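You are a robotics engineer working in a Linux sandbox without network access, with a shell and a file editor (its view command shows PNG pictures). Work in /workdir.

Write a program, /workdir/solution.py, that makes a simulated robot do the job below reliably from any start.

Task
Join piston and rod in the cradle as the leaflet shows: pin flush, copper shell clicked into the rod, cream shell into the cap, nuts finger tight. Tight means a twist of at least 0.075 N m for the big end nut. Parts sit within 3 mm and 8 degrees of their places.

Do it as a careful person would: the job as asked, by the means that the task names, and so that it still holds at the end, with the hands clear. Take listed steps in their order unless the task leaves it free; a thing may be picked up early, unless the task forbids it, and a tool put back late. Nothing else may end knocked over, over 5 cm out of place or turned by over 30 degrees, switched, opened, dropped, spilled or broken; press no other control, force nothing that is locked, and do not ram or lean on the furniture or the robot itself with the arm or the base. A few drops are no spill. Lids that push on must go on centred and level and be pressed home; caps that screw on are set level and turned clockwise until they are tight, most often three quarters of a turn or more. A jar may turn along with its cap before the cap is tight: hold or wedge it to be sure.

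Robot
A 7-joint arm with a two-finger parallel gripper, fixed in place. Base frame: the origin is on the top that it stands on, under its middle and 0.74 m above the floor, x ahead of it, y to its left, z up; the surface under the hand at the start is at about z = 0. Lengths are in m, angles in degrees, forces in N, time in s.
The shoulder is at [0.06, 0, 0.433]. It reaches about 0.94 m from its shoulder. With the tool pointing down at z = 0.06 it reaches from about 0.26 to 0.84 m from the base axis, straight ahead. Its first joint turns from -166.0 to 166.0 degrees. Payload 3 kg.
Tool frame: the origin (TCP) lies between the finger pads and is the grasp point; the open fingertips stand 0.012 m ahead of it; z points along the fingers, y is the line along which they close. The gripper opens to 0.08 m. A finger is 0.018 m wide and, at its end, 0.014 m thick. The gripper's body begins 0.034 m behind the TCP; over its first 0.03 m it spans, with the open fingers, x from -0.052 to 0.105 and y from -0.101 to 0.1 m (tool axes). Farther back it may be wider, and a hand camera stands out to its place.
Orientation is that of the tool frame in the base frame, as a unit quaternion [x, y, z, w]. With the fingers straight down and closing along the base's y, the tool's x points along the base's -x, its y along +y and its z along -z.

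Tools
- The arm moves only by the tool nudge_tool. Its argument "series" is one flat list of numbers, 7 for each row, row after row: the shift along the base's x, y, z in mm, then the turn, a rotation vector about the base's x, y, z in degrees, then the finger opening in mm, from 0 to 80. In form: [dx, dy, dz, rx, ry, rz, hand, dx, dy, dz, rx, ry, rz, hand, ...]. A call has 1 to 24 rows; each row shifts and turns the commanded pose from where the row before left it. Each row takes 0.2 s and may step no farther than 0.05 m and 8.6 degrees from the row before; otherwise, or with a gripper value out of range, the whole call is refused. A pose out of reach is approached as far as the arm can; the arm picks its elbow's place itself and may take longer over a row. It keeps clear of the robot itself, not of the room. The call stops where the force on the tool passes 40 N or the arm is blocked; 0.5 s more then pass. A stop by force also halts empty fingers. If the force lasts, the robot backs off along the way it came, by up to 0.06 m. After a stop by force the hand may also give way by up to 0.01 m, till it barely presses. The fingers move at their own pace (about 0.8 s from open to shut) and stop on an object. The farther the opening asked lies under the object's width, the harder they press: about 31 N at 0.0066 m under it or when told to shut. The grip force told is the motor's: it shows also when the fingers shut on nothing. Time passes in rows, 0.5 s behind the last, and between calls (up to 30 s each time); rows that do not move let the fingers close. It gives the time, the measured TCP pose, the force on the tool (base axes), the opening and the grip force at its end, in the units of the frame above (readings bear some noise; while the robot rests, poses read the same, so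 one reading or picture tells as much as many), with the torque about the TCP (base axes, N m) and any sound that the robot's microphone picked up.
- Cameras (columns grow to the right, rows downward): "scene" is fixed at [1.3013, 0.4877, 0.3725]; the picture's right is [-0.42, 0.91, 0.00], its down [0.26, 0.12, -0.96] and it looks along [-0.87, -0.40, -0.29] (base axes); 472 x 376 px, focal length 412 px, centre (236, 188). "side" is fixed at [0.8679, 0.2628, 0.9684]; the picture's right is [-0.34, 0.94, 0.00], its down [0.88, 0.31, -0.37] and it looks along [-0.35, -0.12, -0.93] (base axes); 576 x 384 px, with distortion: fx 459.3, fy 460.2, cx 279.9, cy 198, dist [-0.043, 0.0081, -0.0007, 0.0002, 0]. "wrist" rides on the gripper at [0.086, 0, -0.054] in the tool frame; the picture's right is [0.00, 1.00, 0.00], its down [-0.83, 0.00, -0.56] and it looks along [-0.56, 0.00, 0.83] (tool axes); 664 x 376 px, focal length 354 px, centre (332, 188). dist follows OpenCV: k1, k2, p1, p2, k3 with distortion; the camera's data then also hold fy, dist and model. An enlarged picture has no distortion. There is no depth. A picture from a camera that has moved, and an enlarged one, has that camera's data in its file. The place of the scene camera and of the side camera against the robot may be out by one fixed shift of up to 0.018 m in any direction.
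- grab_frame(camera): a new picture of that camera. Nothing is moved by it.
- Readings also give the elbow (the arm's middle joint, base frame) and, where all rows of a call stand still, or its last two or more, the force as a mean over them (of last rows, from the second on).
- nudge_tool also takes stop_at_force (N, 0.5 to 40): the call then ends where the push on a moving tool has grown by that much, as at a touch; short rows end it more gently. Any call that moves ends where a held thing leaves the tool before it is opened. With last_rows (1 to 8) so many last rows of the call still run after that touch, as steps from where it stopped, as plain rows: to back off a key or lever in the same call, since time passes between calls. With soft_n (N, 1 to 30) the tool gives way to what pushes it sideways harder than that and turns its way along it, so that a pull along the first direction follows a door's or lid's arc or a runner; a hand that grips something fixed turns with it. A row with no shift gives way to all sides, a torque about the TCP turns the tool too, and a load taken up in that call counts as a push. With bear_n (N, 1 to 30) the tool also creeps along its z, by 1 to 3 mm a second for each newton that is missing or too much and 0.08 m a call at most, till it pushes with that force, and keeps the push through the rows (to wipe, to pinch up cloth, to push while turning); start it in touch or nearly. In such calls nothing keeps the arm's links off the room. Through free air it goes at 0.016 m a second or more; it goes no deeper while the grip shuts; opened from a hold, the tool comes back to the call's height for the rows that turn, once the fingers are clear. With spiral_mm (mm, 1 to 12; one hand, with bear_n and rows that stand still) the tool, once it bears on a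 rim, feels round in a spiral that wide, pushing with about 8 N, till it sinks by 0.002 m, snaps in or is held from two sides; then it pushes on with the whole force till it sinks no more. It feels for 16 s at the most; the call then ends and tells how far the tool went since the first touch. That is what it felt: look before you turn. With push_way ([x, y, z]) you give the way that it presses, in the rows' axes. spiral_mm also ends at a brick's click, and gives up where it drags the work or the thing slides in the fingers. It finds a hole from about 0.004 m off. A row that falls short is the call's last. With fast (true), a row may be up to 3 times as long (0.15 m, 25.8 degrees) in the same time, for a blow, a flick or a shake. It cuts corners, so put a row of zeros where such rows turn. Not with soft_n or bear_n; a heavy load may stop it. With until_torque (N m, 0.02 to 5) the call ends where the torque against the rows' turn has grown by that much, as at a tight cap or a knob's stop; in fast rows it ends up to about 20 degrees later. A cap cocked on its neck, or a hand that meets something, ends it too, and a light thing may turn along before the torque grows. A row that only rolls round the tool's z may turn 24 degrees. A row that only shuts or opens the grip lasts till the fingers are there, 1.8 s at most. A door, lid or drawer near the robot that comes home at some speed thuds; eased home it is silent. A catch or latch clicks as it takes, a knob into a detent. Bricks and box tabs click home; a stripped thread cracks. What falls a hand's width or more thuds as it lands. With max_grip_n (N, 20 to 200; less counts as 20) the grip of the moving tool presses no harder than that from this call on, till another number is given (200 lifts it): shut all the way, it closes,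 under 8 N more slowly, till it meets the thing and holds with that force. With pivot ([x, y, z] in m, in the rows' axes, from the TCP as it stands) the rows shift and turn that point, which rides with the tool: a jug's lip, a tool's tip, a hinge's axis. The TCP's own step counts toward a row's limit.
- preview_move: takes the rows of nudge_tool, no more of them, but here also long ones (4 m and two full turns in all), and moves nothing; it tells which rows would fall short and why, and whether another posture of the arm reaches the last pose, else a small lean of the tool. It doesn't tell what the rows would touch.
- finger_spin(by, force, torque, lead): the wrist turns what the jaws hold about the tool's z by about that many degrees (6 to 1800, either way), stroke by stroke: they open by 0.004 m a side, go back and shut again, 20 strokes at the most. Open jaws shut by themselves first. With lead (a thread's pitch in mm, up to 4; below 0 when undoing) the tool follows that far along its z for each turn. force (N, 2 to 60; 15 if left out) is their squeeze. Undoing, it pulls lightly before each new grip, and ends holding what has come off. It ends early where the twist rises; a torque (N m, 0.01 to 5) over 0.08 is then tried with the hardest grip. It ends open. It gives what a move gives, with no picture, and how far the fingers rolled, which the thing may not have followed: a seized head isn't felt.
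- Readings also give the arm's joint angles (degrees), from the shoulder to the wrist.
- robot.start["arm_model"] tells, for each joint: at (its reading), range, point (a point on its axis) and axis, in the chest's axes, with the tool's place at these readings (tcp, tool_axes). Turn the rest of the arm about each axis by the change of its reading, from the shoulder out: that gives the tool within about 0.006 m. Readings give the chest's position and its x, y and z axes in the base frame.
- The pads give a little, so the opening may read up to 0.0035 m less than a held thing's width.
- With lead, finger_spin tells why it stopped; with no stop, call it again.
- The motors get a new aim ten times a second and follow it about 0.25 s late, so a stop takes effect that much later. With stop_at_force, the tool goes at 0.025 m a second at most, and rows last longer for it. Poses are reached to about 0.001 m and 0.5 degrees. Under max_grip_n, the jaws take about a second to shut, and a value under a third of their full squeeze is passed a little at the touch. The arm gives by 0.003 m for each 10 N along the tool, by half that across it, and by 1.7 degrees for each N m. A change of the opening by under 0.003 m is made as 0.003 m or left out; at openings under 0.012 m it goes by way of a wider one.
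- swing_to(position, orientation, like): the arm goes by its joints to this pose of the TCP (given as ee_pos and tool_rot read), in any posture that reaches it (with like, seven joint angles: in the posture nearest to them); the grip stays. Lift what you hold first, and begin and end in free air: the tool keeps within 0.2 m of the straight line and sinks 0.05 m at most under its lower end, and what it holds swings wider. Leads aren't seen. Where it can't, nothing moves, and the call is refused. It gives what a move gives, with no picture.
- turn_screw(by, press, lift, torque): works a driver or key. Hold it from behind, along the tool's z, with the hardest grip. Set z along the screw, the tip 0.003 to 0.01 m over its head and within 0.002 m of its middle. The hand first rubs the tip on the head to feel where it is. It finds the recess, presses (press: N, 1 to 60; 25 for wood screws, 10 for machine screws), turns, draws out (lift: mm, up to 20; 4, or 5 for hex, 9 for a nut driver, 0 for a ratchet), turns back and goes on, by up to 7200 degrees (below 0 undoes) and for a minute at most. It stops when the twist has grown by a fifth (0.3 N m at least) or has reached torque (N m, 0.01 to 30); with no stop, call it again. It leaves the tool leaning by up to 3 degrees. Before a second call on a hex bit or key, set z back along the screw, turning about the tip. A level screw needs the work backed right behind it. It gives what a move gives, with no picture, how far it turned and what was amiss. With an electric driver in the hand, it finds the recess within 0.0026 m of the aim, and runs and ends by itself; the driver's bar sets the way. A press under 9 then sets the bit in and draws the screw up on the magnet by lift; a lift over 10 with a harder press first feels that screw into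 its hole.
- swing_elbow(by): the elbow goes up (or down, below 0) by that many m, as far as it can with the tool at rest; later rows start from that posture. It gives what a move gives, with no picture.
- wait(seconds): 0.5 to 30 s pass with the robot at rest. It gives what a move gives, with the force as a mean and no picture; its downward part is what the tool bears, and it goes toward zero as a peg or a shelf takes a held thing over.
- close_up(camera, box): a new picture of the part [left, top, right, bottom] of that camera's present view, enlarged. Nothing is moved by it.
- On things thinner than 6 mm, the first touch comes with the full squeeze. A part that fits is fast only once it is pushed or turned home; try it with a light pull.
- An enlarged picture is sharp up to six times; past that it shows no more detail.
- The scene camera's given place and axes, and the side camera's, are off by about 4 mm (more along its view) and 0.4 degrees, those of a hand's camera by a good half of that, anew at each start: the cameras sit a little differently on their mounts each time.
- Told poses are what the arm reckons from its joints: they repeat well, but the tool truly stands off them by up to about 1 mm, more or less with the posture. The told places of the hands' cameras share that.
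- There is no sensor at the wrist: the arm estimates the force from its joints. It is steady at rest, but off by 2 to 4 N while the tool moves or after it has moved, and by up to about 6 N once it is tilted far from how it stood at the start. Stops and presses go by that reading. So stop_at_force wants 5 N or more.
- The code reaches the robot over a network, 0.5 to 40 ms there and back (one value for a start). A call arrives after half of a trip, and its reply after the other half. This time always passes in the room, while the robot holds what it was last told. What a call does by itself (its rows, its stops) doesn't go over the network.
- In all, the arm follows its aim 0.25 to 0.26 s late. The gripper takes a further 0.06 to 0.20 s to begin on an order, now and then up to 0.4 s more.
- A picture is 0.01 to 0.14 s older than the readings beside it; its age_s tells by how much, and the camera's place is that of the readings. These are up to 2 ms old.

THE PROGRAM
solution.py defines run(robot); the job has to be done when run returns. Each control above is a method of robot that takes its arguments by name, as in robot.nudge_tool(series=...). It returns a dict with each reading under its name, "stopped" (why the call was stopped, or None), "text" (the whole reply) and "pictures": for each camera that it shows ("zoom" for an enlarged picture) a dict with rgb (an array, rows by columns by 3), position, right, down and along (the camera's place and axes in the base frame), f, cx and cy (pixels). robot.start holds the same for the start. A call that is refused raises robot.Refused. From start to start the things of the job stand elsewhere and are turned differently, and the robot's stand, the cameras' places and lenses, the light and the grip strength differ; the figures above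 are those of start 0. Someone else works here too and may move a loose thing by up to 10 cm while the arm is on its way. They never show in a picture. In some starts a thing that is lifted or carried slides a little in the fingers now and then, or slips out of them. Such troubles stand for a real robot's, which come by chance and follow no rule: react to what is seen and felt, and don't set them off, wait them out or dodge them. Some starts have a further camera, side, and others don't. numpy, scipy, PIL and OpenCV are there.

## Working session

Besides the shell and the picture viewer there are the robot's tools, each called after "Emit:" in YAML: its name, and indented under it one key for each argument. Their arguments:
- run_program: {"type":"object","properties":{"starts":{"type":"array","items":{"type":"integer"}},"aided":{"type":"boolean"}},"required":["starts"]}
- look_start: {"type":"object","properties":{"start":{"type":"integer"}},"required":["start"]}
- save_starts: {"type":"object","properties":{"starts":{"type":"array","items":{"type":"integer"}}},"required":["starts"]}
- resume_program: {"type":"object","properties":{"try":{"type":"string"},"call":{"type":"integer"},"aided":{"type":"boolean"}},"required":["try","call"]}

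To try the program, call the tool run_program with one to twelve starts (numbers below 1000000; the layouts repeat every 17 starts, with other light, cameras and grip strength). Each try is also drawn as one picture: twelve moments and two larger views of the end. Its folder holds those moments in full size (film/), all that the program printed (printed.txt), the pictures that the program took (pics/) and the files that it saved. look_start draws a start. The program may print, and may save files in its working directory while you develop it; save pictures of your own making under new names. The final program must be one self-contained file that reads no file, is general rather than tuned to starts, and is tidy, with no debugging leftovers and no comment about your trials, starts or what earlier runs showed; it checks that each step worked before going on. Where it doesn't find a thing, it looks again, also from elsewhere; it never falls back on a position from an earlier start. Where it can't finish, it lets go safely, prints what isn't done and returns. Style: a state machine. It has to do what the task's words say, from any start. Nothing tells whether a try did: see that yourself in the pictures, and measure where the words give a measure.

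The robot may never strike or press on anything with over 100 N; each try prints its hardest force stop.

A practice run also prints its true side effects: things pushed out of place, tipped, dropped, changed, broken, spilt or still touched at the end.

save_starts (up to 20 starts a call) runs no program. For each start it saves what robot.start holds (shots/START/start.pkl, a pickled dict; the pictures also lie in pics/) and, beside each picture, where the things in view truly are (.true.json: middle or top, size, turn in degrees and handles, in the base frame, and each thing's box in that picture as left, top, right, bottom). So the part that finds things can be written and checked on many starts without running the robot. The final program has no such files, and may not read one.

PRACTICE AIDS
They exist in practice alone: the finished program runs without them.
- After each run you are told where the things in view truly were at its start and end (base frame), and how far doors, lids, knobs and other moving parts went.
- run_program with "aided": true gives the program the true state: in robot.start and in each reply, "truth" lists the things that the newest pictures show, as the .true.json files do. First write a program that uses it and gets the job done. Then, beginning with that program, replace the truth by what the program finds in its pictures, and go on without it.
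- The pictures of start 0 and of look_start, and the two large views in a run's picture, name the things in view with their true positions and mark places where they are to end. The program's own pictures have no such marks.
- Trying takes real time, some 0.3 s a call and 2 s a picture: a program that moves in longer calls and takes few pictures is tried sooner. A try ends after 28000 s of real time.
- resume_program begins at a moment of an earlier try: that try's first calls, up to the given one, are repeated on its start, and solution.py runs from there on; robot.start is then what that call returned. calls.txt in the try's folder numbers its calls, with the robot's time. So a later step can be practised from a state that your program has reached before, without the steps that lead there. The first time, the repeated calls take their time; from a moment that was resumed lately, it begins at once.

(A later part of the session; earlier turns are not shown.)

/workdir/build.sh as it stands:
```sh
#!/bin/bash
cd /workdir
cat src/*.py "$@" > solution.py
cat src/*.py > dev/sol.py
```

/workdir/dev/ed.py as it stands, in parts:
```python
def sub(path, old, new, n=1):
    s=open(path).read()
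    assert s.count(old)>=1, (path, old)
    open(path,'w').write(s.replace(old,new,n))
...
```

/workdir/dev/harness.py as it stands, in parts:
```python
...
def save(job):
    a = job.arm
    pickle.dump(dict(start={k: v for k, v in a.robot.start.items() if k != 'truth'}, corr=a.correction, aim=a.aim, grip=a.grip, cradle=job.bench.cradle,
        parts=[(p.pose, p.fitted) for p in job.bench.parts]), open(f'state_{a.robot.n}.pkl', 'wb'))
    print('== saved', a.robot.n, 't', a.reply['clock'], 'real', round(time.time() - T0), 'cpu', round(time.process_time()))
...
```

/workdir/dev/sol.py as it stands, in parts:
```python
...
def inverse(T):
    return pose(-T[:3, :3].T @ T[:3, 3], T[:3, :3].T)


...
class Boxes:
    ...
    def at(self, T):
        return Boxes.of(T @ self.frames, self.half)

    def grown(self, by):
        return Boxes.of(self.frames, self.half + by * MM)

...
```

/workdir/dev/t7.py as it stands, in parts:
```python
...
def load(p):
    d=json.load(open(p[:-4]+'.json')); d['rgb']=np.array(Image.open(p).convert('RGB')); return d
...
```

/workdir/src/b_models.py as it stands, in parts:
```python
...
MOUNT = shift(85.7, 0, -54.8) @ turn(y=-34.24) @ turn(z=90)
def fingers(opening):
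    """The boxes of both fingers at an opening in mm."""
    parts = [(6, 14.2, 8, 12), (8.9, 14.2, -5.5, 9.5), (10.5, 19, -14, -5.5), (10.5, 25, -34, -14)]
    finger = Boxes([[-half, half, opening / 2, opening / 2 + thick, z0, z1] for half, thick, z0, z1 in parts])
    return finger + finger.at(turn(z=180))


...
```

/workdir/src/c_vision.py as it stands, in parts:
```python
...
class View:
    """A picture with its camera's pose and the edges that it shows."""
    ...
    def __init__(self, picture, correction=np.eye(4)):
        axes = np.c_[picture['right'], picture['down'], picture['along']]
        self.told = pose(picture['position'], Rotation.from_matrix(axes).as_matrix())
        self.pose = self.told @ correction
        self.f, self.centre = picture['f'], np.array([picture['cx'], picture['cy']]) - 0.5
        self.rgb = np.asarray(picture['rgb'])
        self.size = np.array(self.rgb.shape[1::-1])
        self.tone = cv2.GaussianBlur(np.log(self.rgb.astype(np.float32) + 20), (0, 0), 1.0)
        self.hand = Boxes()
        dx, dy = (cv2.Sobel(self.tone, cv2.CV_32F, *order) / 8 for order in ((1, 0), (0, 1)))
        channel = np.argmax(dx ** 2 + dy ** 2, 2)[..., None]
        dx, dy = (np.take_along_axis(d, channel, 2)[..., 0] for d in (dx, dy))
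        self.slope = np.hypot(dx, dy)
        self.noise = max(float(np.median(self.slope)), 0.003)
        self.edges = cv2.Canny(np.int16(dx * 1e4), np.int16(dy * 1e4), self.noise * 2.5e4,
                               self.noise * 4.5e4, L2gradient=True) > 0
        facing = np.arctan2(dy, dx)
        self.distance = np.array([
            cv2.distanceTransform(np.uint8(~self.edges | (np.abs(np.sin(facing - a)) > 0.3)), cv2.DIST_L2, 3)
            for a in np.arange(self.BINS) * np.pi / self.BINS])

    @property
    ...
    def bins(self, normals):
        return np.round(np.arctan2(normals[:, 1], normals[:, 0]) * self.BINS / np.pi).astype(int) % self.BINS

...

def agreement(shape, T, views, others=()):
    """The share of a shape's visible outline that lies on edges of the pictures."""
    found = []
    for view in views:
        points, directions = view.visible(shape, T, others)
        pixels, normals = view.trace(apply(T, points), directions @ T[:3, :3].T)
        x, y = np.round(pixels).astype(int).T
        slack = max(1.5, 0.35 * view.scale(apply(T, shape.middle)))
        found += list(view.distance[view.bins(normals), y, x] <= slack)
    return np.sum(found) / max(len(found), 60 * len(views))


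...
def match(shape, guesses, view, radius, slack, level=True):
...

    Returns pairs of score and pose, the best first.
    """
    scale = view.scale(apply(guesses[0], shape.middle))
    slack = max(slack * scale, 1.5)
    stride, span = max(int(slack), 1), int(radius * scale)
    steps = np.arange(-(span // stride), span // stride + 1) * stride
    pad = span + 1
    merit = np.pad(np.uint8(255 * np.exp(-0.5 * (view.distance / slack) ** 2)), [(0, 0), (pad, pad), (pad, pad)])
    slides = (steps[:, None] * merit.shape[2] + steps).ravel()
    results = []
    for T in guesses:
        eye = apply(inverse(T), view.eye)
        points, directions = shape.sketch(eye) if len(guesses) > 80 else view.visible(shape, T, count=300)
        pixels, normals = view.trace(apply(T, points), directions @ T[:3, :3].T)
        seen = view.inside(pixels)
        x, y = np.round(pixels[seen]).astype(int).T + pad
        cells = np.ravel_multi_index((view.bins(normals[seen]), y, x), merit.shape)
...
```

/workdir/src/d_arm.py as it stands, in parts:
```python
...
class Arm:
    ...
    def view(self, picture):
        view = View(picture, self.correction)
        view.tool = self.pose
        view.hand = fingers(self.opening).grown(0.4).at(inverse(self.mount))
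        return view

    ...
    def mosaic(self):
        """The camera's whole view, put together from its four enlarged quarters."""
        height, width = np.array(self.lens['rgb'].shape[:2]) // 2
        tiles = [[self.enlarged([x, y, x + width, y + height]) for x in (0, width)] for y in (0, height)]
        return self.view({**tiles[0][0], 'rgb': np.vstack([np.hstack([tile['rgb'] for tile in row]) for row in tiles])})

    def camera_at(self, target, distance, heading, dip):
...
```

Emit:
run_program:
  starts: [6,7,8,9,10,11,12,13,14,15,16]

```text
start 6: the program ran to its end; ended at 37 s after 37 calls; force stops 0; side effects: none; picture: runs/022_start6/film.png
truly, at the start (base frame, m): slipper piston middle [0.562, 0.227, 0.036], turned -59.0 degrees; forged rod middle [0.344, 0.068, 0.022], turned -57.0 degrees; bright piston pin middle [0.569, 0.449, 0.02], turned -43.0 degrees; big end cap middle [0.285, 0.197, 0.027], turned -54.0 degrees; copper rod shell middle [0.688, 0.283, 0.011], turned 37.0 degrees; cream cap shell middle [0.731, 0.339, 0.011], turned 138.0 degrees; big end nut middle [0.545, 0.378, 0.019], turned 32.0 degrees; big end nut middle [0.495, 0.419, 0.019], turned 106.0 degrees; piston cradle middle [0.414, 0.279, 0.089], turned 45.0 degrees; piston job board middle [0.428, 0.265, 0.012], turned 45.0 degrees
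truly, at the end (base frame, m): slipper piston middle [0.562, 0.227, 0.036], turned -59.0 degrees; forged rod middle [0.344, 0.068, 0.022], turned -57.0 degrees; bright piston pin middle [0.569, 0.449, 0.02], turned -43.0 degrees; big end cap middle [0.285, 0.197, 0.027], turned -54.0 degrees; copper rod shell middle [0.688, 0.283, 0.011], turned 37.0 degrees; cream cap shell middle [0.731, 0.339, 0.011], turned 138.0 degrees; big end nut middle [0.545, 0.378, 0.019], turned 32.0 degrees; big end nut middle [0.495, 0.419, 0.019], turned 106.0 degrees; piston cradle middle [0.414, 0.279, 0.089], turned 45.0 degrees; piston job board middle [0.428, 0.265, 0.012], turned 45.0 degrees; piston leaflet middle [0.183, 0.431, 0.133], turned 42.0 degrees
[0.42 0.28 0.  ] 44.82367893147157 2.8
[414.37 280.1    0.24] 44.89316882353709 [-0.41  1.36 -1.34] [ 0.24 -0.08 -0.13]
t 36.6 real 37.919676065444946

start 7: the program ran to its end; ended at 37 s after 37 calls; force stops 0; side effects: none; picture: runs/022_start7/film.png
truly, at the start (base frame, m): slipper piston middle [0.273, 0.211, 0.036], turned -168.0 degrees; forged rod middle [0.344, 0.068, 0.022], turned -52.0 degrees; bright piston pin middle [0.569, 0.449, 0.02], turned -41.0 degrees; big end cap middle [0.496, 0.183, 0.027], turned 169.0 degrees; copper rod shell middle [0.506, 0.374, 0.023], turned 141.0 degrees; cream cap shell middle [0.443, 0.435, 0.023], turned 18.0 degrees; big end nut middle [0.755, 0.339, 0.007], turned 176.0 degrees; big end nut middle [0.523, 0.1, 0.007], turned 127.0 degrees; piston leaflet middle [0.241, 0.549, 0.133], turned 52.0 degrees; piston cradle middle [0.414, 0.279, 0.089], turned 45.0 degrees; piston job board middle [0.428, 0.265, 0.012], turned 45.0 degrees
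truly, at the end (base frame, m): slipper piston middle [0.273, 0.211, 0.036], turned -168.0 degrees; forged rod middle [0.344, 0.068, 0.022], turned -52.0 degrees; bright piston pin middle [0.569, 0.449, 0.02], turned -41.0 degrees; big end cap middle [0.496, 0.183, 0.027], turned 169.0 degrees; copper rod shell middle [0.506, 0.374, 0.023], turned 141.0 degrees; cream cap shell middle [0.443, 0.435, 0.023], turned 18.0 degrees; big end nut middle [0.755, 0.339, 0.007], turned 176.0 degrees; big end nut middle [0.523, 0.1, 0.007], turned 127.0 degrees; piston cradle middle [0.414, 0.279, 0.089], turned 45.0 degrees; piston job board middle [0.428, 0.265, 0.012], turned 45.0 degrees; piston leaflet middle [0.241, 0.549, 0.133], turned 52.0 degrees
[0.42 0.28 0.  ] 45.17429403052144 3.4
[414.4  279.69   0.59] 45.21820786176055 [ 0.62 -1.47 -1.96] [ 0.17 -0.12 -0.01]
t 37.0 real 35.50114321708679

start 8: the program ran to its end; ended at 37 s after 37 calls; force stops 0; side effects: none; picture: runs/022_start8/film.png
truly, at the start (base frame, m): slipper piston middle [0.262, 0.134, 0.036], turned 45.0 degrees; forged rod middle [0.344, 0.068, 0.022], turned -51.0 degrees; bright piston pin middle [0.569, 0.449, 0.02], turned -44.0 degrees; big end cap middle [0.54, 0.143, 0.021], turned 66.0 degrees; copper rod shell middle [0.76, 0.427, 0.011], turned 96.0 degrees; cream cap shell middle [0.59, 0.301, 0.023], turned 152.0 degrees; big end nut middle [0.501, 0.343, 0.019], turned -121.0 degrees; big end nut middle [0.36, 0.369, 0.019], turned 117.0 degrees; piston leaflet middle [0.18, 0.498, 0.133], turned 50.0 degrees
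truly, at the end (base frame, m): slipper piston middle [0.262, 0.134, 0.036], turned 45.0 degrees; forged rod middle [0.344, 0.068, 0.022], turned -51.0 degrees; bright piston pin middle [0.569, 0.449, 0.02], turned -44.0 degrees; big end cap middle [0.54, 0.143, 0.021], turned 66.0 degrees; copper rod shell middle [0.76, 0.427, 0.011], turned 96.0 degrees; cream cap shell middle [0.59, 0.301, 0.023], turned 152.0 degrees; big end nut middle [0.501, 0.343, 0.019], turned -121.0 degrees; big end nut middle [0.36, 0.369, 0.019], turned 117.0 degrees; piston cradle middle [0.414, 0.279, 0.089], turned 45.0 degrees; piston job board middle [0.428, 0.265, 0.012], turned 45.0 degrees; piston leaflet middle [0.18, 0.498, 0.133], turned 50.0 degrees
[0.42 0.28 0.  ] 44.81692901907329 3.5
[413.6  279.22   0.12] 44.95720712635375 [0.88 0.74 3.5 ] [-0.04  0.12 -0.05]
t 36.8 real 36.60050654411316

start 9: the program ran to its end; ended at 35 s after 37 calls; force stops 0; side effects: none; picture: runs/022_start9/film.png
truly, at the start (base frame, m): slipper piston middle [0.505, 0.039, 0.032], turned -63.0 degrees; forged rod middle [0.344, -0.002, 0.022], turned -72.0 degrees; bright piston pin middle [0.569, 0.379, 0.02], turned -43.0 degrees; big end cap middle [0.568, 0.129, 0.027], turned 79.0 degrees; copper rod shell middle [0.636, 0.167, 0.012], turned 38.0 degrees; cream cap shell middle [0.506, 0.303, 0.023], turned -33.0 degrees; big end nut middle [0.539, 0.188, 0.019], turned -108.0 degrees; big end nut middle [0.454, 0.325, 0.019], turned 96.0 degrees; piston cradle middle [0.414, 0.209, 0.089], turned 45.0 degrees; piston job board middle [0.428, 0.195, 0.012], turned 45.0 degrees
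truly, at the end (base frame, m): slipper piston middle [0.505, 0.039, 0.032], turned -63.0 degrees; forged rod middle [0.344, -0.002, 0.022], turned -72.0 degrees; bright piston pin middle [0.569, 0.379, 0.02], turned -43.0 degrees; big end cap middle [0.568, 0.129, 0.027], turned 79.0 degrees; copper rod shell middle [0.636, 0.167, 0.012], turned 38.0 degrees; cream cap shell middle [0.506, 0.303, 0.023], turned -33.0 degrees; big end nut middle [0.539, 0.188, 0.019], turned -108.0 degrees; big end nut middle [0.454, 0.325, 0.019], turned 96.0 degrees; piston cradle middle [0.414, 0.209, 0.089], turned 45.0 degrees; piston job board middle [0.428, 0.195, 0.012], turned 45.0 degrees; piston leaflet middle [0.272, 0.49, 0.133], turned 30.0 degrees
[0.41 0.21 0.  ] 45.140849784380144 3.6
[413.36 209.08   0.06] 45.140870286937925 [-0.45  1.69  0.67] [-0.12  0.26  0.15]
t 34.7 real 36.25085711479187

start 10: the program ran to its end; ended at 40 s after 40 calls; force stops 0; side effects: none; picture: runs/022_start10/film.png
truly, at the start (base frame, m): slipper piston middle [0.12, 0.276, 0.036], turned 45.0 degrees; forged rod middle [0.203, 0.21, 0.022], turned -53.0 degrees; bright piston pin middle [0.428, 0.59, 0.02], turned -42.0 degrees; big end cap middle [0.339, 0.564, 0.027], turned 133.0 degrees; copper rod shell middle [0.606, 0.479, 0.011], turned 68.0 degrees; cream cap shell middle [0.42, 0.489, 0.023], turned -61.0 degrees; big end nut middle [0.444, 0.45, 0.019], turned 72.0 degrees; big end nut middle [0.393, 0.337, 0.019], turned 157.0 degrees; piston leaflet middle [0.016, 0.598, 0.133], turned 33.0 degrees; piston cradle middle [0.272, 0.421, 0.089], turned 45.0 degrees; piston job board middle [0.286, 0.407, 0.012], turned 45.0 degrees
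truly, at the end (base frame, m): slipper piston middle [0.12, 0.276, 0.036], turned 45.0 degrees; forged rod middle [0.203, 0.21, 0.022], turned -53.0 degrees; bright piston pin middle [0.428, 0.59, 0.02], turned -42.0 degrees; big end cap middle [0.339, 0.564, 0.027], turned 133.0 degrees; copper rod shell middle [0.606, 0.479, 0.011], turned 68.0 degrees; cream cap shell middle [0.42, 0.489, 0.023], turned -61.0 degrees; big end nut middle [0.444, 0.45, 0.019], turned 72.0 degrees; big end nut middle [0.393, 0.337, 0.019], turned 157.0 degrees; piston cradle middle [0.272, 0.421, 0.089], turned 45.0 degrees; piston job board middle [0.286, 0.407, 0.012], turned 45.0 degrees
[0.27 0.42 0.  ] 45.00177942399217 4.7
[272.06 421.22   0.02] 45.03353150634566 [-2.02  1.    3.29] [-0.08  0.25  0.12]
t 40.1 real 39.203853368759155

start 11: the program ran to its end; ended at 38 s after 39 calls; force stops 0; side effects: none; picture: runs/022_start11/film.png
truly, at the start (base frame, m): slipper piston middle [0.23, -0.14, 0.036], turned 0.0 degrees; forged rod middle [0.241, -0.245, 0.022], turned -98.0 degrees; bright piston pin middle [0.67, -0.135, 0.02], turned -87.0 degrees; big end cap middle [0.581, -0.101, 0.027], turned -57.0 degrees; copper rod shell middle [0.598, -0.176, 0.023], turned 74.0 degrees; cream cap shell middle [0.622, -0.354, 0.011], turned 136.0 degrees; big end nut middle [0.507, -0.283, 0.019], turned 94.0 degrees; big end nut middle [0.453, -0.336, 0.007], turned 57.0 degrees; piston leaflet middle [0.446, 0.127, 0.133], turned -5.0 degrees; crane pump handle middle [0.88, 0.382, 0.374], turned to -0.0 degrees (shut 0.0, open 40.0)
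truly, at the end (base frame, m): slipper piston middle [0.23, -0.14, 0.036], turned 0.0 degrees; forged rod middle [0.241, -0.245, 0.022], turned -98.0 degrees; bright piston pin middle [0.67, -0.135, 0.02], turned -87.0 degrees; big end cap middle [0.581, -0.101, 0.027], turned -57.0 degrees; copper rod shell middle [0.598, -0.176, 0.023], turned 74.0 degrees; cream cap shell middle [0.622, -0.354, 0.011], turned 136.0 degrees; big end nut middle [0.507, -0.283, 0.019], turned 94.0 degrees; big end nut middle [0.453, -0.336, 0.007], turned 57.0 degrees; piston cradle middle [0.44, -0.145, 0.089], turned 0.0 degrees; piston job board middle [0.44, -0.165, 0.012], turned 0.0 degrees; piston leaflet middle [0.446, 0.127, 0.133], turned -5.0 degrees
truly, parts that move: crane pump handle turns from 0 (shut) to 40 (open) degrees: -0 at the start, -0 to -0 on the way, -0 at the end
[ 0.44 -0.15  0.  ] -0.38743454010887046 5.0
[ 439.84 -144.99   -0.05] -0.12503605391404982 [ 0.65 -0.8  -3.54] [ 0.    0.13 -0.21]
t 37.6 real 37.414007902145386

start 12: the program ran to its end; ended at 36 s after 37 calls; force stops 0; side effects: none; picture: runs/022_start12/film.png
truly, at the start (base frame, m): slipper piston middle [0.303, 0.178, 0.036], turned -63.0 degrees; forged rod middle [0.344, 0.068, 0.022], turned -52.0 degrees; bright piston pin middle [0.569, 0.449, 0.02], turned -41.0 degrees; big end cap middle [0.501, 0.072, 0.015], turned -44.0 degrees; copper rod shell middle [0.486, 0.148, 0.023], turned -59.0 degrees; cream cap shell middle [0.599, 0.231, 0.023], turned 44.0 degrees; big end nut middle [0.738, 0.458, 0.007], turned 135.0 degrees; big end nut middle [0.615, 0.551, 0.007], turned 171.0 degrees; piston cradle middle [0.414, 0.279, 0.089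], turned 45.0 degrees; piston job board middle [0.428, 0.265, 0.012], turned 45.0 degrees
truly, at the end (base frame, m): slipper piston middle [0.303, 0.178, 0.036], turned -63.0 degrees; forged rod middle [0.344, 0.068, 0.022], turned -52.0 degrees; bright piston pin middle [0.569, 0.449, 0.02], turned -41.0 degrees; big end cap middle [0.501, 0.072, 0.015], turned -44.0 degrees; copper rod shell middle [0.486, 0.148, 0.023], turned -59.0 degrees; cream cap shell middle [0.599, 0.231, 0.023], turned 44.0 degrees; big end nut middle [0.738, 0.458, 0.007], turned 135.0 degrees; big end nut middle [0.615, 0.551, 0.007], turned 171.0 degrees; piston cradle middle [0.414, 0.279, 0.089], turned 45.0 degrees; piston job board middle [0.428, 0.265, 0.012], turned 45.0 degrees; piston leaflet middle [0.212, 0.501, 0.133], turned 53.0 degrees
[0.41 0.28 0.  ] 44.96126049751841 2.3
[413.41 279.77   0.02] 44.986261907293894 [ 2.02 -0.91  2.77] [-0.01  0.02  0.03]
t 35.8 real 36.9034059047699

start 13: the program ran to its end; ended at 38 s after 40 calls; force stops 0; side effects: none; picture: runs/022_start13/film.png
truly, at the start (base frame, m): slipper piston middle [0.34, 0.23, 0.036], turned 90.0 degrees; forged rod middle [0.445, 0.241, 0.022], turned -12.0 degrees; bright piston pin middle [0.335, 0.67, 0.02], turned 3.0 degrees; big end cap middle [0.508, 0.571, 0.027], turned 15.0 degrees; copper rod shell middle [0.36, 0.33, 0.023], turned -92.0 degrees; cream cap shell middle [0.391, 0.575, 0.023], turned -4.0 degrees; big end nut middle [0.466, 0.361, 0.019], turned -14.0 degrees; big end nut middle [0.534, 0.47, 0.007], turned 176.0 degrees
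truly, at the end (base frame, m): slipper piston middle [0.34, 0.23, 0.036], turned 90.0 degrees; forged rod middle [0.445, 0.241, 0.022], turned -12.0 degrees; bright piston pin middle [0.335, 0.67, 0.02], turned 3.0 degrees; big end cap middle [0.508, 0.571, 0.027], turned 15.0 degrees; copper rod shell middle [0.36, 0.33, 0.023], turned -92.0 degrees; cream cap shell middle [0.391, 0.575, 0.023], turned -4.0 degrees; big end nut middle [0.466, 0.361, 0.019], turned -14.0 degrees; big end nut middle [0.534, 0.47, 0.007], turned 176.0 degrees; piston cradle middle [0.345, 0.44, 0.089], turned 90.0 degrees; piston job board middle [0.365, 0.44, 0.012], turned 90.0 degrees; piston leaflet middle [0.087, 0.458, 0.133], turned 89.0 degrees
[0.35 0.44 0.  ] 89.96759176199103 4.8
[345.29 439.82   0.01] 90.10519593092081 [ 0.37 -0.07  4.45] [ 0.08  0.08 -0.07]
t 38.3 real 36.11760950088501

start 14: the program ran to its end; ended at 37 s after 38 calls; force stops 0; side effects: none; picture: runs/022_start14/film.png
truly, at the start (base frame, m): slipper piston middle [0.277, 0.241, 0.036], turned 45.0 degrees; forged rod middle [0.309, 0.104, 0.022], turned -52.0 degrees; bright piston pin middle [0.534, 0.485, 0.02], turned -42.0 degrees; big end cap middle [0.686, 0.507, 0.015], turned -167.0 degrees; copper rod shell middle [0.457, 0.125, 0.011], turned 102.0 degrees; cream cap shell middle [0.41, 0.176, 0.023], turned -178.0 degrees; big end nut middle [0.538, 0.21, 0.007], turned 69.0 degrees; big end nut middle [0.616, 0.265, 0.007], turned -103.0 degrees
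truly, at the end (base frame, m): slipper piston middle [0.277, 0.241, 0.036], turned 45.0 degrees; forged rod middle [0.309, 0.104, 0.022], turned -52.0 degrees; bright piston pin middle [0.534, 0.485, 0.02], turned -42.0 degrees; big end cap middle [0.686, 0.507, 0.015], turned -167.0 degrees; copper rod shell middle [0.457, 0.125, 0.011], turned 102.0 degrees; cream cap shell middle [0.41, 0.176, 0.023], turned -178.0 degrees; big end nut middle [0.538, 0.21, 0.007], turned 69.0 degrees; big end nut middle [0.616, 0.265, 0.007], turned -103.0 degrees; piston cradle middle [0.378, 0.315, 0.089], turned 45.0 degrees; piston job board middle [0.392, 0.301, 0.012], turned 45.0 degrees; piston leaflet middle [0.198, 0.583, 0.133], turned 36.0 degrees
[0.38 0.32 0.  ] 44.82609830354116 2.3
[377.42 314.19  -0.47] 44.90012336768074 [0.53 1.16 3.15] [ 0.05 -0.01 -0.04]
t 36.8 real 37.85304522514343

start 15: the program ran to its end; ended at 37 s after 39 calls; force stops 0; side effects: none; picture: runs/022_start15/film.png
truly, at the start (base frame, m): slipper piston middle [0.362, 0.239, 0.036], turned -12.0 degrees; forged rod middle [0.202, 0.139, 0.022], turned -65.0 degrees; bright piston pin middle [0.428, 0.52, 0.02], turned -42.0 degrees; big end cap middle [0.358, 0.45, 0.027], turned 128.0 degrees; copper rod shell middle [0.604, 0.513, 0.011], turned -10.0 degrees; cream cap shell middle [0.445, 0.303, 0.023], turned 27.0 degrees; big end nut middle [0.634, 0.424, 0.007], turned 142.0 degrees; big end nut middle [0.345, 0.499, 0.019], turned 46.0 degrees; piston job board middle [0.286, 0.336, 0.012], turned 45.0 degrees; piston cradle middle [0.272, 0.35, 0.089], turned 45.0 degrees
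truly, at the end (base frame, m): slipper piston middle [0.362, 0.239, 0.036], turned -12.0 degrees; forged rod middle [0.202, 0.139, 0.022], turned -65.0 degrees; bright piston pin middle [0.428, 0.52, 0.02], turned -42.0 degrees; big end cap middle [0.358, 0.45, 0.027], turned 128.0 degrees; copper rod shell middle [0.604, 0.513, 0.011], turned -10.0 degrees; cream cap shell middle [0.445, 0.303, 0.023], turned 27.0 degrees; big end nut middle [0.634, 0.424, 0.007], turned 142.0 degrees; big end nut middle [0.345, 0.499, 0.019], turned 46.0 degrees; piston cradle middle [0.272, 0.35, 0.089], turned 45.0 degrees; piston job board middle [0.286, 0.336, 0.012], turned 45.0 degrees; piston leaflet middle [0.069, 0.553, 0.133], turned 50.0 degrees
[0.27 0.35 0.  ] 44.86040830643531 2.7
[271.84 349.63   0.03] 45.05865994837966 [-1.9  -0.15  0.95] [ 0.01 -0.02 -0.07]
t 36.7 real 38.34918403625488

start 16: the program ran to its end; ended at 35 s after 37 calls; force stops 0; side effects: none; picture: runs/022_start16/film.png
truly, at the start (base frame, m): slipper piston middle [0.201, 0.211, 0.036], turned 67.0 degrees; forged rod middle [0.273, 0.068, 0.022], turned -57.0 degrees; bright piston pin middle [0.499, 0.449, 0.02], turned -42.0 degrees; big end cap middle [0.511, 0.243, 0.027], turned 36.0 degrees; copper rod shell middle [0.477, 0.209, 0.023], turned 13.0 degrees; cream cap shell middle [0.512, 0.331, 0.023], turned 85.0 degrees; big end nut middle [0.58, 0.545, 0.007], turned 18.0 degrees; big end nut middle [0.321, 0.407, 0.019], turned -71.0 degrees; piston cradle middle [0.343, 0.279, 0.089], turned 45.0 degrees; piston job board middle [0.357, 0.265, 0.012], turned 45.0 degrees
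truly, at the end (base frame, m): slipper piston middle [0.201, 0.211, 0.036], turned 67.0 degrees; forged rod middle [0.273, 0.068, 0.022], turned -57.0 degrees; bright piston pin middle [0.499, 0.449, 0.02], turned -42.0 degrees; big end cap middle [0.511, 0.243, 0.027], turned 36.0 degrees; copper rod shell middle [0.477, 0.209, 0.023], turned 13.0 degrees; cream cap shell middle [0.512, 0.331, 0.023], turned 85.0 degrees; big end nut middle [0.58, 0.545, 0.007], turned 18.0 degrees; big end nut middle [0.321, 0.407, 0.019], turned -71.0 degrees; piston cradle middle [0.343, 0.279, 0.089], turned 45.0 degrees; piston job board middle [0.357, 0.265, 0.012], turned 45.0 degrees; piston leaflet middle [0.157, 0.555, 0.133], turned 51.0 degrees
[0.34 0.28 0.  ] 44.88802844456738 2.7
[342.65 279.17  -0.09] 44.912718590583594 [ 0.28 -0.96  1.25] [0.11 0.08 0.02]
t 34.6 real 35.1175799369812
```

```bash
cd /workdir; cat dev/lay.py dev/t7.py dev/mont.py; cat > dev/sv.py <<'E'
import pickle, glob, sys
sys.path.insert(0,'/workdir/dev')
from sol import *
from PIL import Image
def survey(i):
    d = pickle.load(open(glob.glob(f'/workdir/runs/02[12]_start{i}/survey.pkl')[0],'rb'))
    return d
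E
cd dev; python3 -c "
from sv import *
import os
os.makedirs('/tmp/sv',exist_ok=True)
for i in range(17):
    d=survey(i)
    for k,v in enumerate(d['views']): Image.fromarray(v['rgb']).save(f'/tmp/sv/{i}_{k}.png')
print(v['rgb'].shape)
"; python3 mont.py /tmp/m.png 3 0.5 /tmp/sv/3_?.png /tmp/sv/5_?.png /tmp/sv/8_?.png /tmp/sv/9_?.png; python3 lay.py
```

```text
import pickle,json,numpy as np
CR={0:(.449,.173,45),1:(.343,.35,45),2:(.449,.244,45),3:(.245,.44,90),4:(.414,.279,45),5:(.44,.005,0),6:(.414,.279,45),7:(.414,.279,45),8:(.414,.279,45),9:(.414,.209,45),10:(.272,.421,45),11:(.44,-.145,0),12:(.414,.279,45),13:(.345,.44,90),14:(.379,.315,45),15:(.272,.35,45),16:(.343,.279,45)}
def things(i):
    th={}
    for c in ['side','scene','wrist']:
        for t in json.load(open(f'/workdir/shots/{i}/pics/000_{c}.true.json'))['things']:
            if 'size' in t: th[(t['name'],tuple(t['centre']))]=t
    return list(th.values())
if __name__=='__main__':
  for i in range(17):
    x,y,a=CR[i]; c,s=np.cos(np.radians(a)),np.sin(np.radians(a))
    f=lambda p:(round((c*(p[0]-x)+s*(p[1]-y))*1000),round((-s*(p[0]-x)+c*(p[1]-y))*1000))
    out=[]
    for t in things(i):
        n={'slipper piston':'P','forged rod':'R','big end cap':'Cap','copper rod shell':'Cu','cream cap shell':'Cr','big end nut':'N'}.get(t['name'])
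        if n: out.append(f"{n}{f(t['centre'])}z{round(t['centre'][2]*1000)}y{round((t['yaw']-a+90)%180-90)}"+(f"T{t['tilt']}" if t['tilt'] and n!='R' else ''))
    print(i,'base',f((0,0)),' '.join(out).replace(', ',','))
from sol import *
import pickle,time,json
from PIL import Image
np.set_printoptions(precision=3,suppress=True,linewidth=200)
def load(p):
    d=json.load(open(p[:-4]+'.json')); d['rgb']=np.array(Image.open(p).convert('RGB')); return d
def draw(view,things,scale=1):
    im=cv2.resize(view.rgb,None,fx=scale,fy=scale,interpolation=cv2.INTER_CUBIC).copy()
    for k,(shape,T) in enumerate(things):
        pts,_=view.visible(shape,T,things[:k]+things[k+1:],count=700)
        for x,y in (view.project(apply(T,pts))+.5)*scale-.5:
            im[int(round(y)),int(round(x))]=(255,0,255) if k else (0,255,0)
    return im
if __name__=='__main__':
    import lay
    for i in range(17):
        s=pickle.load(open(f'/workdir/shots/{i}/start.pkl','rb'))
        out=[]
        for c in ('wrist','scene','side'):
            v=View(s['pictures'][c]); out.append((c,[(p[:2]-lay.CR[i][:2]).round(3).tolist() for p in green_patches(v)]))
        print(i,out)
import sys,glob
from PIL import Image, ImageDraw
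def mont(fs,out='/tmp/a.png',cols=3,scale=1):
    ims=[Image.open(f).convert('RGB') for f in fs]
    ims=[i.resize((int(i.width*scale),int(i.height*scale)),Image.LANCZOS) for i in ims]
    W=max(i.width for i in ims);H=max(i.height for i in ims)
    o=Image.new('RGB',(W*cols,H*((len(ims)+cols-1)//cols)))
    for k,im in enumerate(ims):
        ImageDraw.Draw(im).text((3,3),fs[k].split('/')[-1],fill=(255,255,0))
        o.paste(im,((k%cols)*W,(k//cols)*H))
    o.save(out)
if __name__=='__main__':
    mont(sys.argv[4:],sys.argv[1],int(sys.argv[2]),float(sys.argv[3]))
(752, 1328, 3)
0 base (-440, 195) P(-139,3)z36y-55 R(-199,-100)z22y82 Cap(-46,-161)z27y51 Cu(164,106)z23y-54 Cr(141,6)z23y35 N(81,-201)z7y49 N(356,-80)z7y-90
1 base (-490, -5) P(-146,83)z36y-72 R(-199,-100)z22y81 Cap(175,13)z27y-7 Cu(124,-185)z11y-73 Cr(121,4)z23y34 N(100,-106)z19y24 N(357,-169)z7y-7
2 base (-490, 145) P(-141,50)z36y-64 R(-199,-100)z22y81 Cap(9,-128)z27y43 Cu(165,57)z23y76 Cr(99,-150)z23y-8 N(342,81)z7y52 N(155,-60)z19y-89
3 base (-440, 245) P(-130,26)z36y89 R(-199,-100)z22y81 Cap(140,-189)z17y39T12 Cu(125,96)z23y-89 Cr(159,-104)z23y-62 N(130,28)z19y-50 N(-8,-190)z7y85T90
4 base (-490, 95) P(-210,5)z36y0 R(-199,-100)z22y83 Cap(121,77)z27y-25 Cu(123,-127)z23y72 Cr(-85,-157)z23y13 N(23,-198)z7y-69 N(170,27)z19y-63
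5 base (-440, -5) P(-157,55)z36y4 R(-199,-100)z22y81 Cap(71,-127)z27y-46 Cu(-116,-192)z10y-85T90 Cr(151,-180)z17y27T50 N(341,119)z7y-88 N(15,-201)z7y28
6 base (-490, 95) P(68,-141)z36y76 R(-199,-100)z22y78 Cap(-149,33)z27y81 Cu(197,-191)z11y-8 Cr(267,-182)z11y-87 N(163,-23)z19y-13 N(156,42)z19y61
7 base (-490, 95) P(-148,52)z36y-33 R(-199,-100)z22y83 Cap(-10,-126)z27y-56 Cu(132,2)z23y-84 Cr(131,90)z23y-27 N(284,-199)z7y-49 N(-49,-204)z7y82
8 base (-490, 95) P(-210,5)z36y0 R(-199,-100)z22y84 Cap(-7,-185)z21y21T26 Cu(349,-140)z11y51 Cr(140,-109)z23y-73 N(107,-16)z19y14 N(25,102)z19y72
9 base (-441, 145) P(-56,-185)z32y72T19 R(-199,-100)z22y63 Cap(52,-165)z27y34 Cu(127,-187)z12y-7T17 Cr(132,1)z23y-78 N(74,-103)z19y27 N(110,54)z19y51
10 base (-490, -105) P(-210,5)z36y0 R(-198,-100)z22y82 Cap(148,54)z27y88 Cu(277,-195)z11y23 Cr(153,-57)z23y74 N(142,-101)z19y27 N(26,-145)z19y-68
11 base (-440, 145) P(-210,5)z36y0 R(-199,-100)z22y82 Cap(141,44)z27y-57 Cu(158,-31)z23y74 Cr(182,-209)z11y-44 N(67,-138)z19y-86 N(13,-191)z7y57
12 base (-490, 95) P(-150,7)z36y72 R(-199,-100)z22y83 Cap(-85,-208)z15y-89 Cu(-42,-144)z23y76 Cr(97,-165)z23y-1 N(356,-103)z7y-90 N(334,50)z7y-54
13 base (-440, 345) P(-210,5)z36y0 R(-199,-100)z22y78 Cap(131,-163)z27y-75 Cu(-110,-15)z23y-2 Cr(135,-46)z23y86 N(-79,-121)z19y76 N(30,-189)z7y86
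14 base (-491, 45) P(-124,20)z36y0 R(-199,-100)z22y83 Cap(353,-81)z15y-32 Cu(-79,-190)z11y57 Cr(-76,-120)z23y-43 N(38,-187)z7y24T90 N(132,-203)z7y32
15 base (-440, -55) P(-15,-142)z36y-57 R(-199,-100)z22y70 Cap(132,10)z27y83 Cu(350,-120)z11y-55 Cr(89,-156)z23y-18 N(308,-204)z7y-83 N(157,54)z19y1
16 base (-440, 45) P(-148,52)z36y22 R(-199,-100)z22y78 Cap(93,-144)z27y-9 Cu(45,-144)z23y-32 Cr(156,-83)z23y40 N(356,21)z7y-27 N(75,106)z19y64
```

View /tmp/m.png

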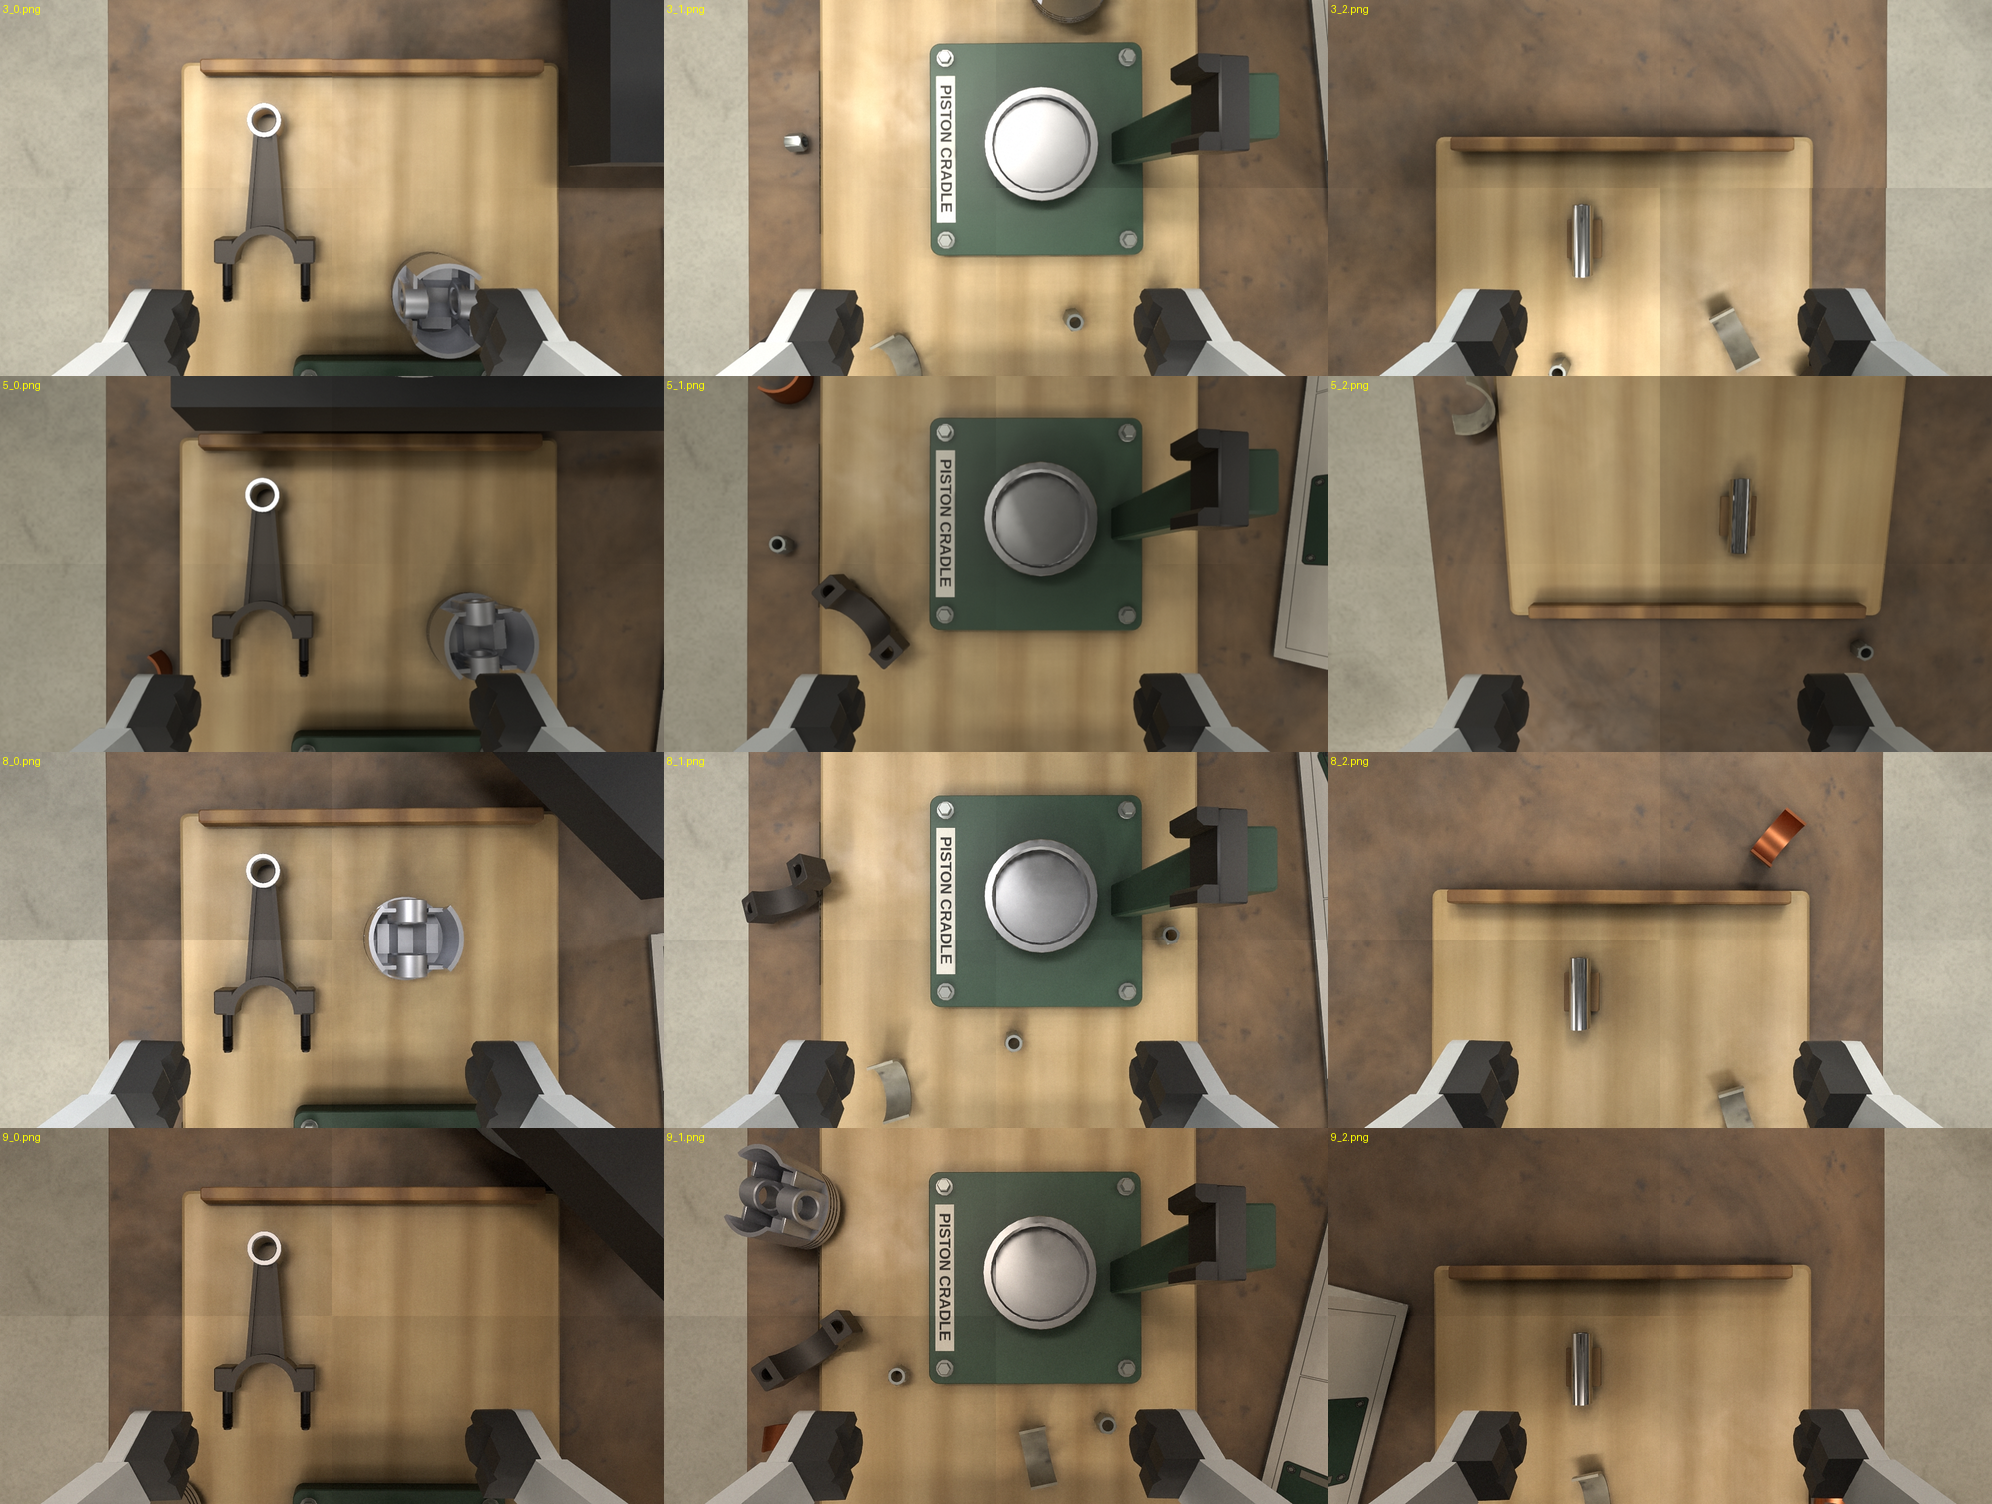

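```bash
cd /workdir; free -g; cat dev/ed.py; cat > /tmp/e.py <<'E'
import sys; sys.path.insert(0,'/workdir/dev')
from ed import *
V='/workdir/src/c_vision.py'
sub(V,'''        self.slope = np.hypot(dx, dy)
        self.noise = max(float(np.median(self.slope)), 0.003)
''','''        self.noise = max(float(np.median(np.hypot(dx, dy))), 0.003)
''')
sub(V,'''        facing = np.arctan2(dy, dx)
        self.distance = np.array([
            cv2.distanceTransform(np.uint8(~self.edges | (np.abs(np.sin(facing - a)) > 0.3)), cv2.DIST_L2, 3)
            for a in np.arange(self.BINS) * np.pi / self.BINS])
''','''        self.facing = np.arctan2(dy, dx)[self.edges]
        self.distance = np.ones((self.BINS, *self.edges.shape), np.uint8)       # to edges, in quarter pixels
        for k, layer in enumerate(self.distance):
            layer[self.edges] = np.abs(np.sin(self.facing - k * np.pi / self.BINS)) > 0.3
            layer[:] = np.minimum(4 * cv2.distanceTransform(layer, cv2.DIST_L2, 3), 255)
''')
sub(V,"view.distance[view.bins(normals), y, x] <= slack)","view.distance[view.bins(normals), y, x] <= 4 * slack)")
sub(V,'''    merit = np.pad(np.uint8(255 * np.exp(-0.5 * (view.distance / slack) ** 2)), [(0, 0), (pad, pad), (pad, pad)])
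''','''    table = np.uint8(255 * np.exp(-0.5 * (np.arange(256) / 4 / slack) ** 2))
    merit = np.pad([cv2.LUT(layer, table) for layer in view.distance], [(0, 0), (pad, pad), (pad, pad)])
''')
A='/workdir/src/d_arm.py'
sub(A,'''        return self.view({**tiles[0][0], 'rgb': np.vstack([np.hstack([tile['rgb'] for tile in row]) for row in tiles])})
''','''        halves = [stitch(*[np.swapaxes(tile['rgb'], 0, 1) for tile in row]).swapaxes(0, 1) for row in tiles]
        return self.view({**tiles[0][0], 'rgb': stitch(*halves)})
''')
sub(V,'''def agreement(''','''def stitch(upper, lower):
    """Two pictures, one above the other and at the same exposure."""
    gain = np.median((upper[-1] + 1.0) / (lower[0] + 1.0), axis=0)
    return np.vstack([upper / np.sqrt(gain), lower * np.sqrt(gain)])


def agreement(''')
E
python3 /tmp/e.py; cat > dev/r5.py <<'E'
def pic(v): return dict(rgb=np.float16(v.rgb), position=v.told[:3, 3], right=v.told[:3, 0], down=v.told[:3, 1], along=v.told[:3, 2], f=v.f, cx=v.centre[0] + .5, cy=v.centre[1] + .5)
E
./build.sh; cd dev; cat > t17.py <<'E'
from sv import *
import time, lay
np.set_printoptions(precision=2, suppress=True, linewidth=200)
def views(d):
    out=[]
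    for v in d['views']:
        a=v['rgb']; h,w=376,664
        halves=[stitch(a[y:y+h,:w].swapaxes(0,1),a[y:y+h,w:].swapaxes(0,1)).swapaxes(0,1) for y in (0,h)]
        V=View({**v,'rgb':stitch(*halves)},d['corr']); V.hand=fingers(80).grown(0.4).at(inverse(MOUNT@d['corr'])); out.append(V)
    return out
if __name__=='__main__':
    for i in (3,5,6,14):
        t=time.time(); vs=views(survey(i)); print(time.time()-t,[v.noise for v in vs])
        for k,v in enumerate(vs):
            im=np.uint8(v.rgb.clip(0,255)); im[cv2.dilate(np.uint8(v.edges),np.ones((2,2)))>0]=(0,255,255); Image.fromarray(im).save(f'/tmp/sv/e{i:02d}_{k}.png')
E
python3 t17.py;  python3 mont.py /tmp/m.png 3 0.5 /tmp/sv/e*.png
```

```text
               total        used        free      shared  buff/cache   available
Mem:               3           0           3           0           0           3
Swap:              0           0           0
def sub(path, old, new, n=1):
    s=open(path).read()
    assert s.count(old)>=1, (path, old)
    open(path,'w').write(s.replace(old,new,n))
def between(path, a, b, new):
    s=open(path).read()
    i=s.index(a); j=s.index(b,i+1) if b else len(s)
    open(path,'w').write(s[:i]+new+s[j:])
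0.6718804836273193 [0.005979417357593775, 0.005582540761679411, 0.005692844279110432]
0.6164999008178711 [0.005362595431506634, 0.004944968968629837, 0.004587206989526749]
0.5179777145385742 [0.006377890706062317, 0.0061111003160476685, 0.0058865840546786785]
0.4691123962402344 [0.004944493528455496, 0.0047986749559640884, 0.004661739803850651]
```

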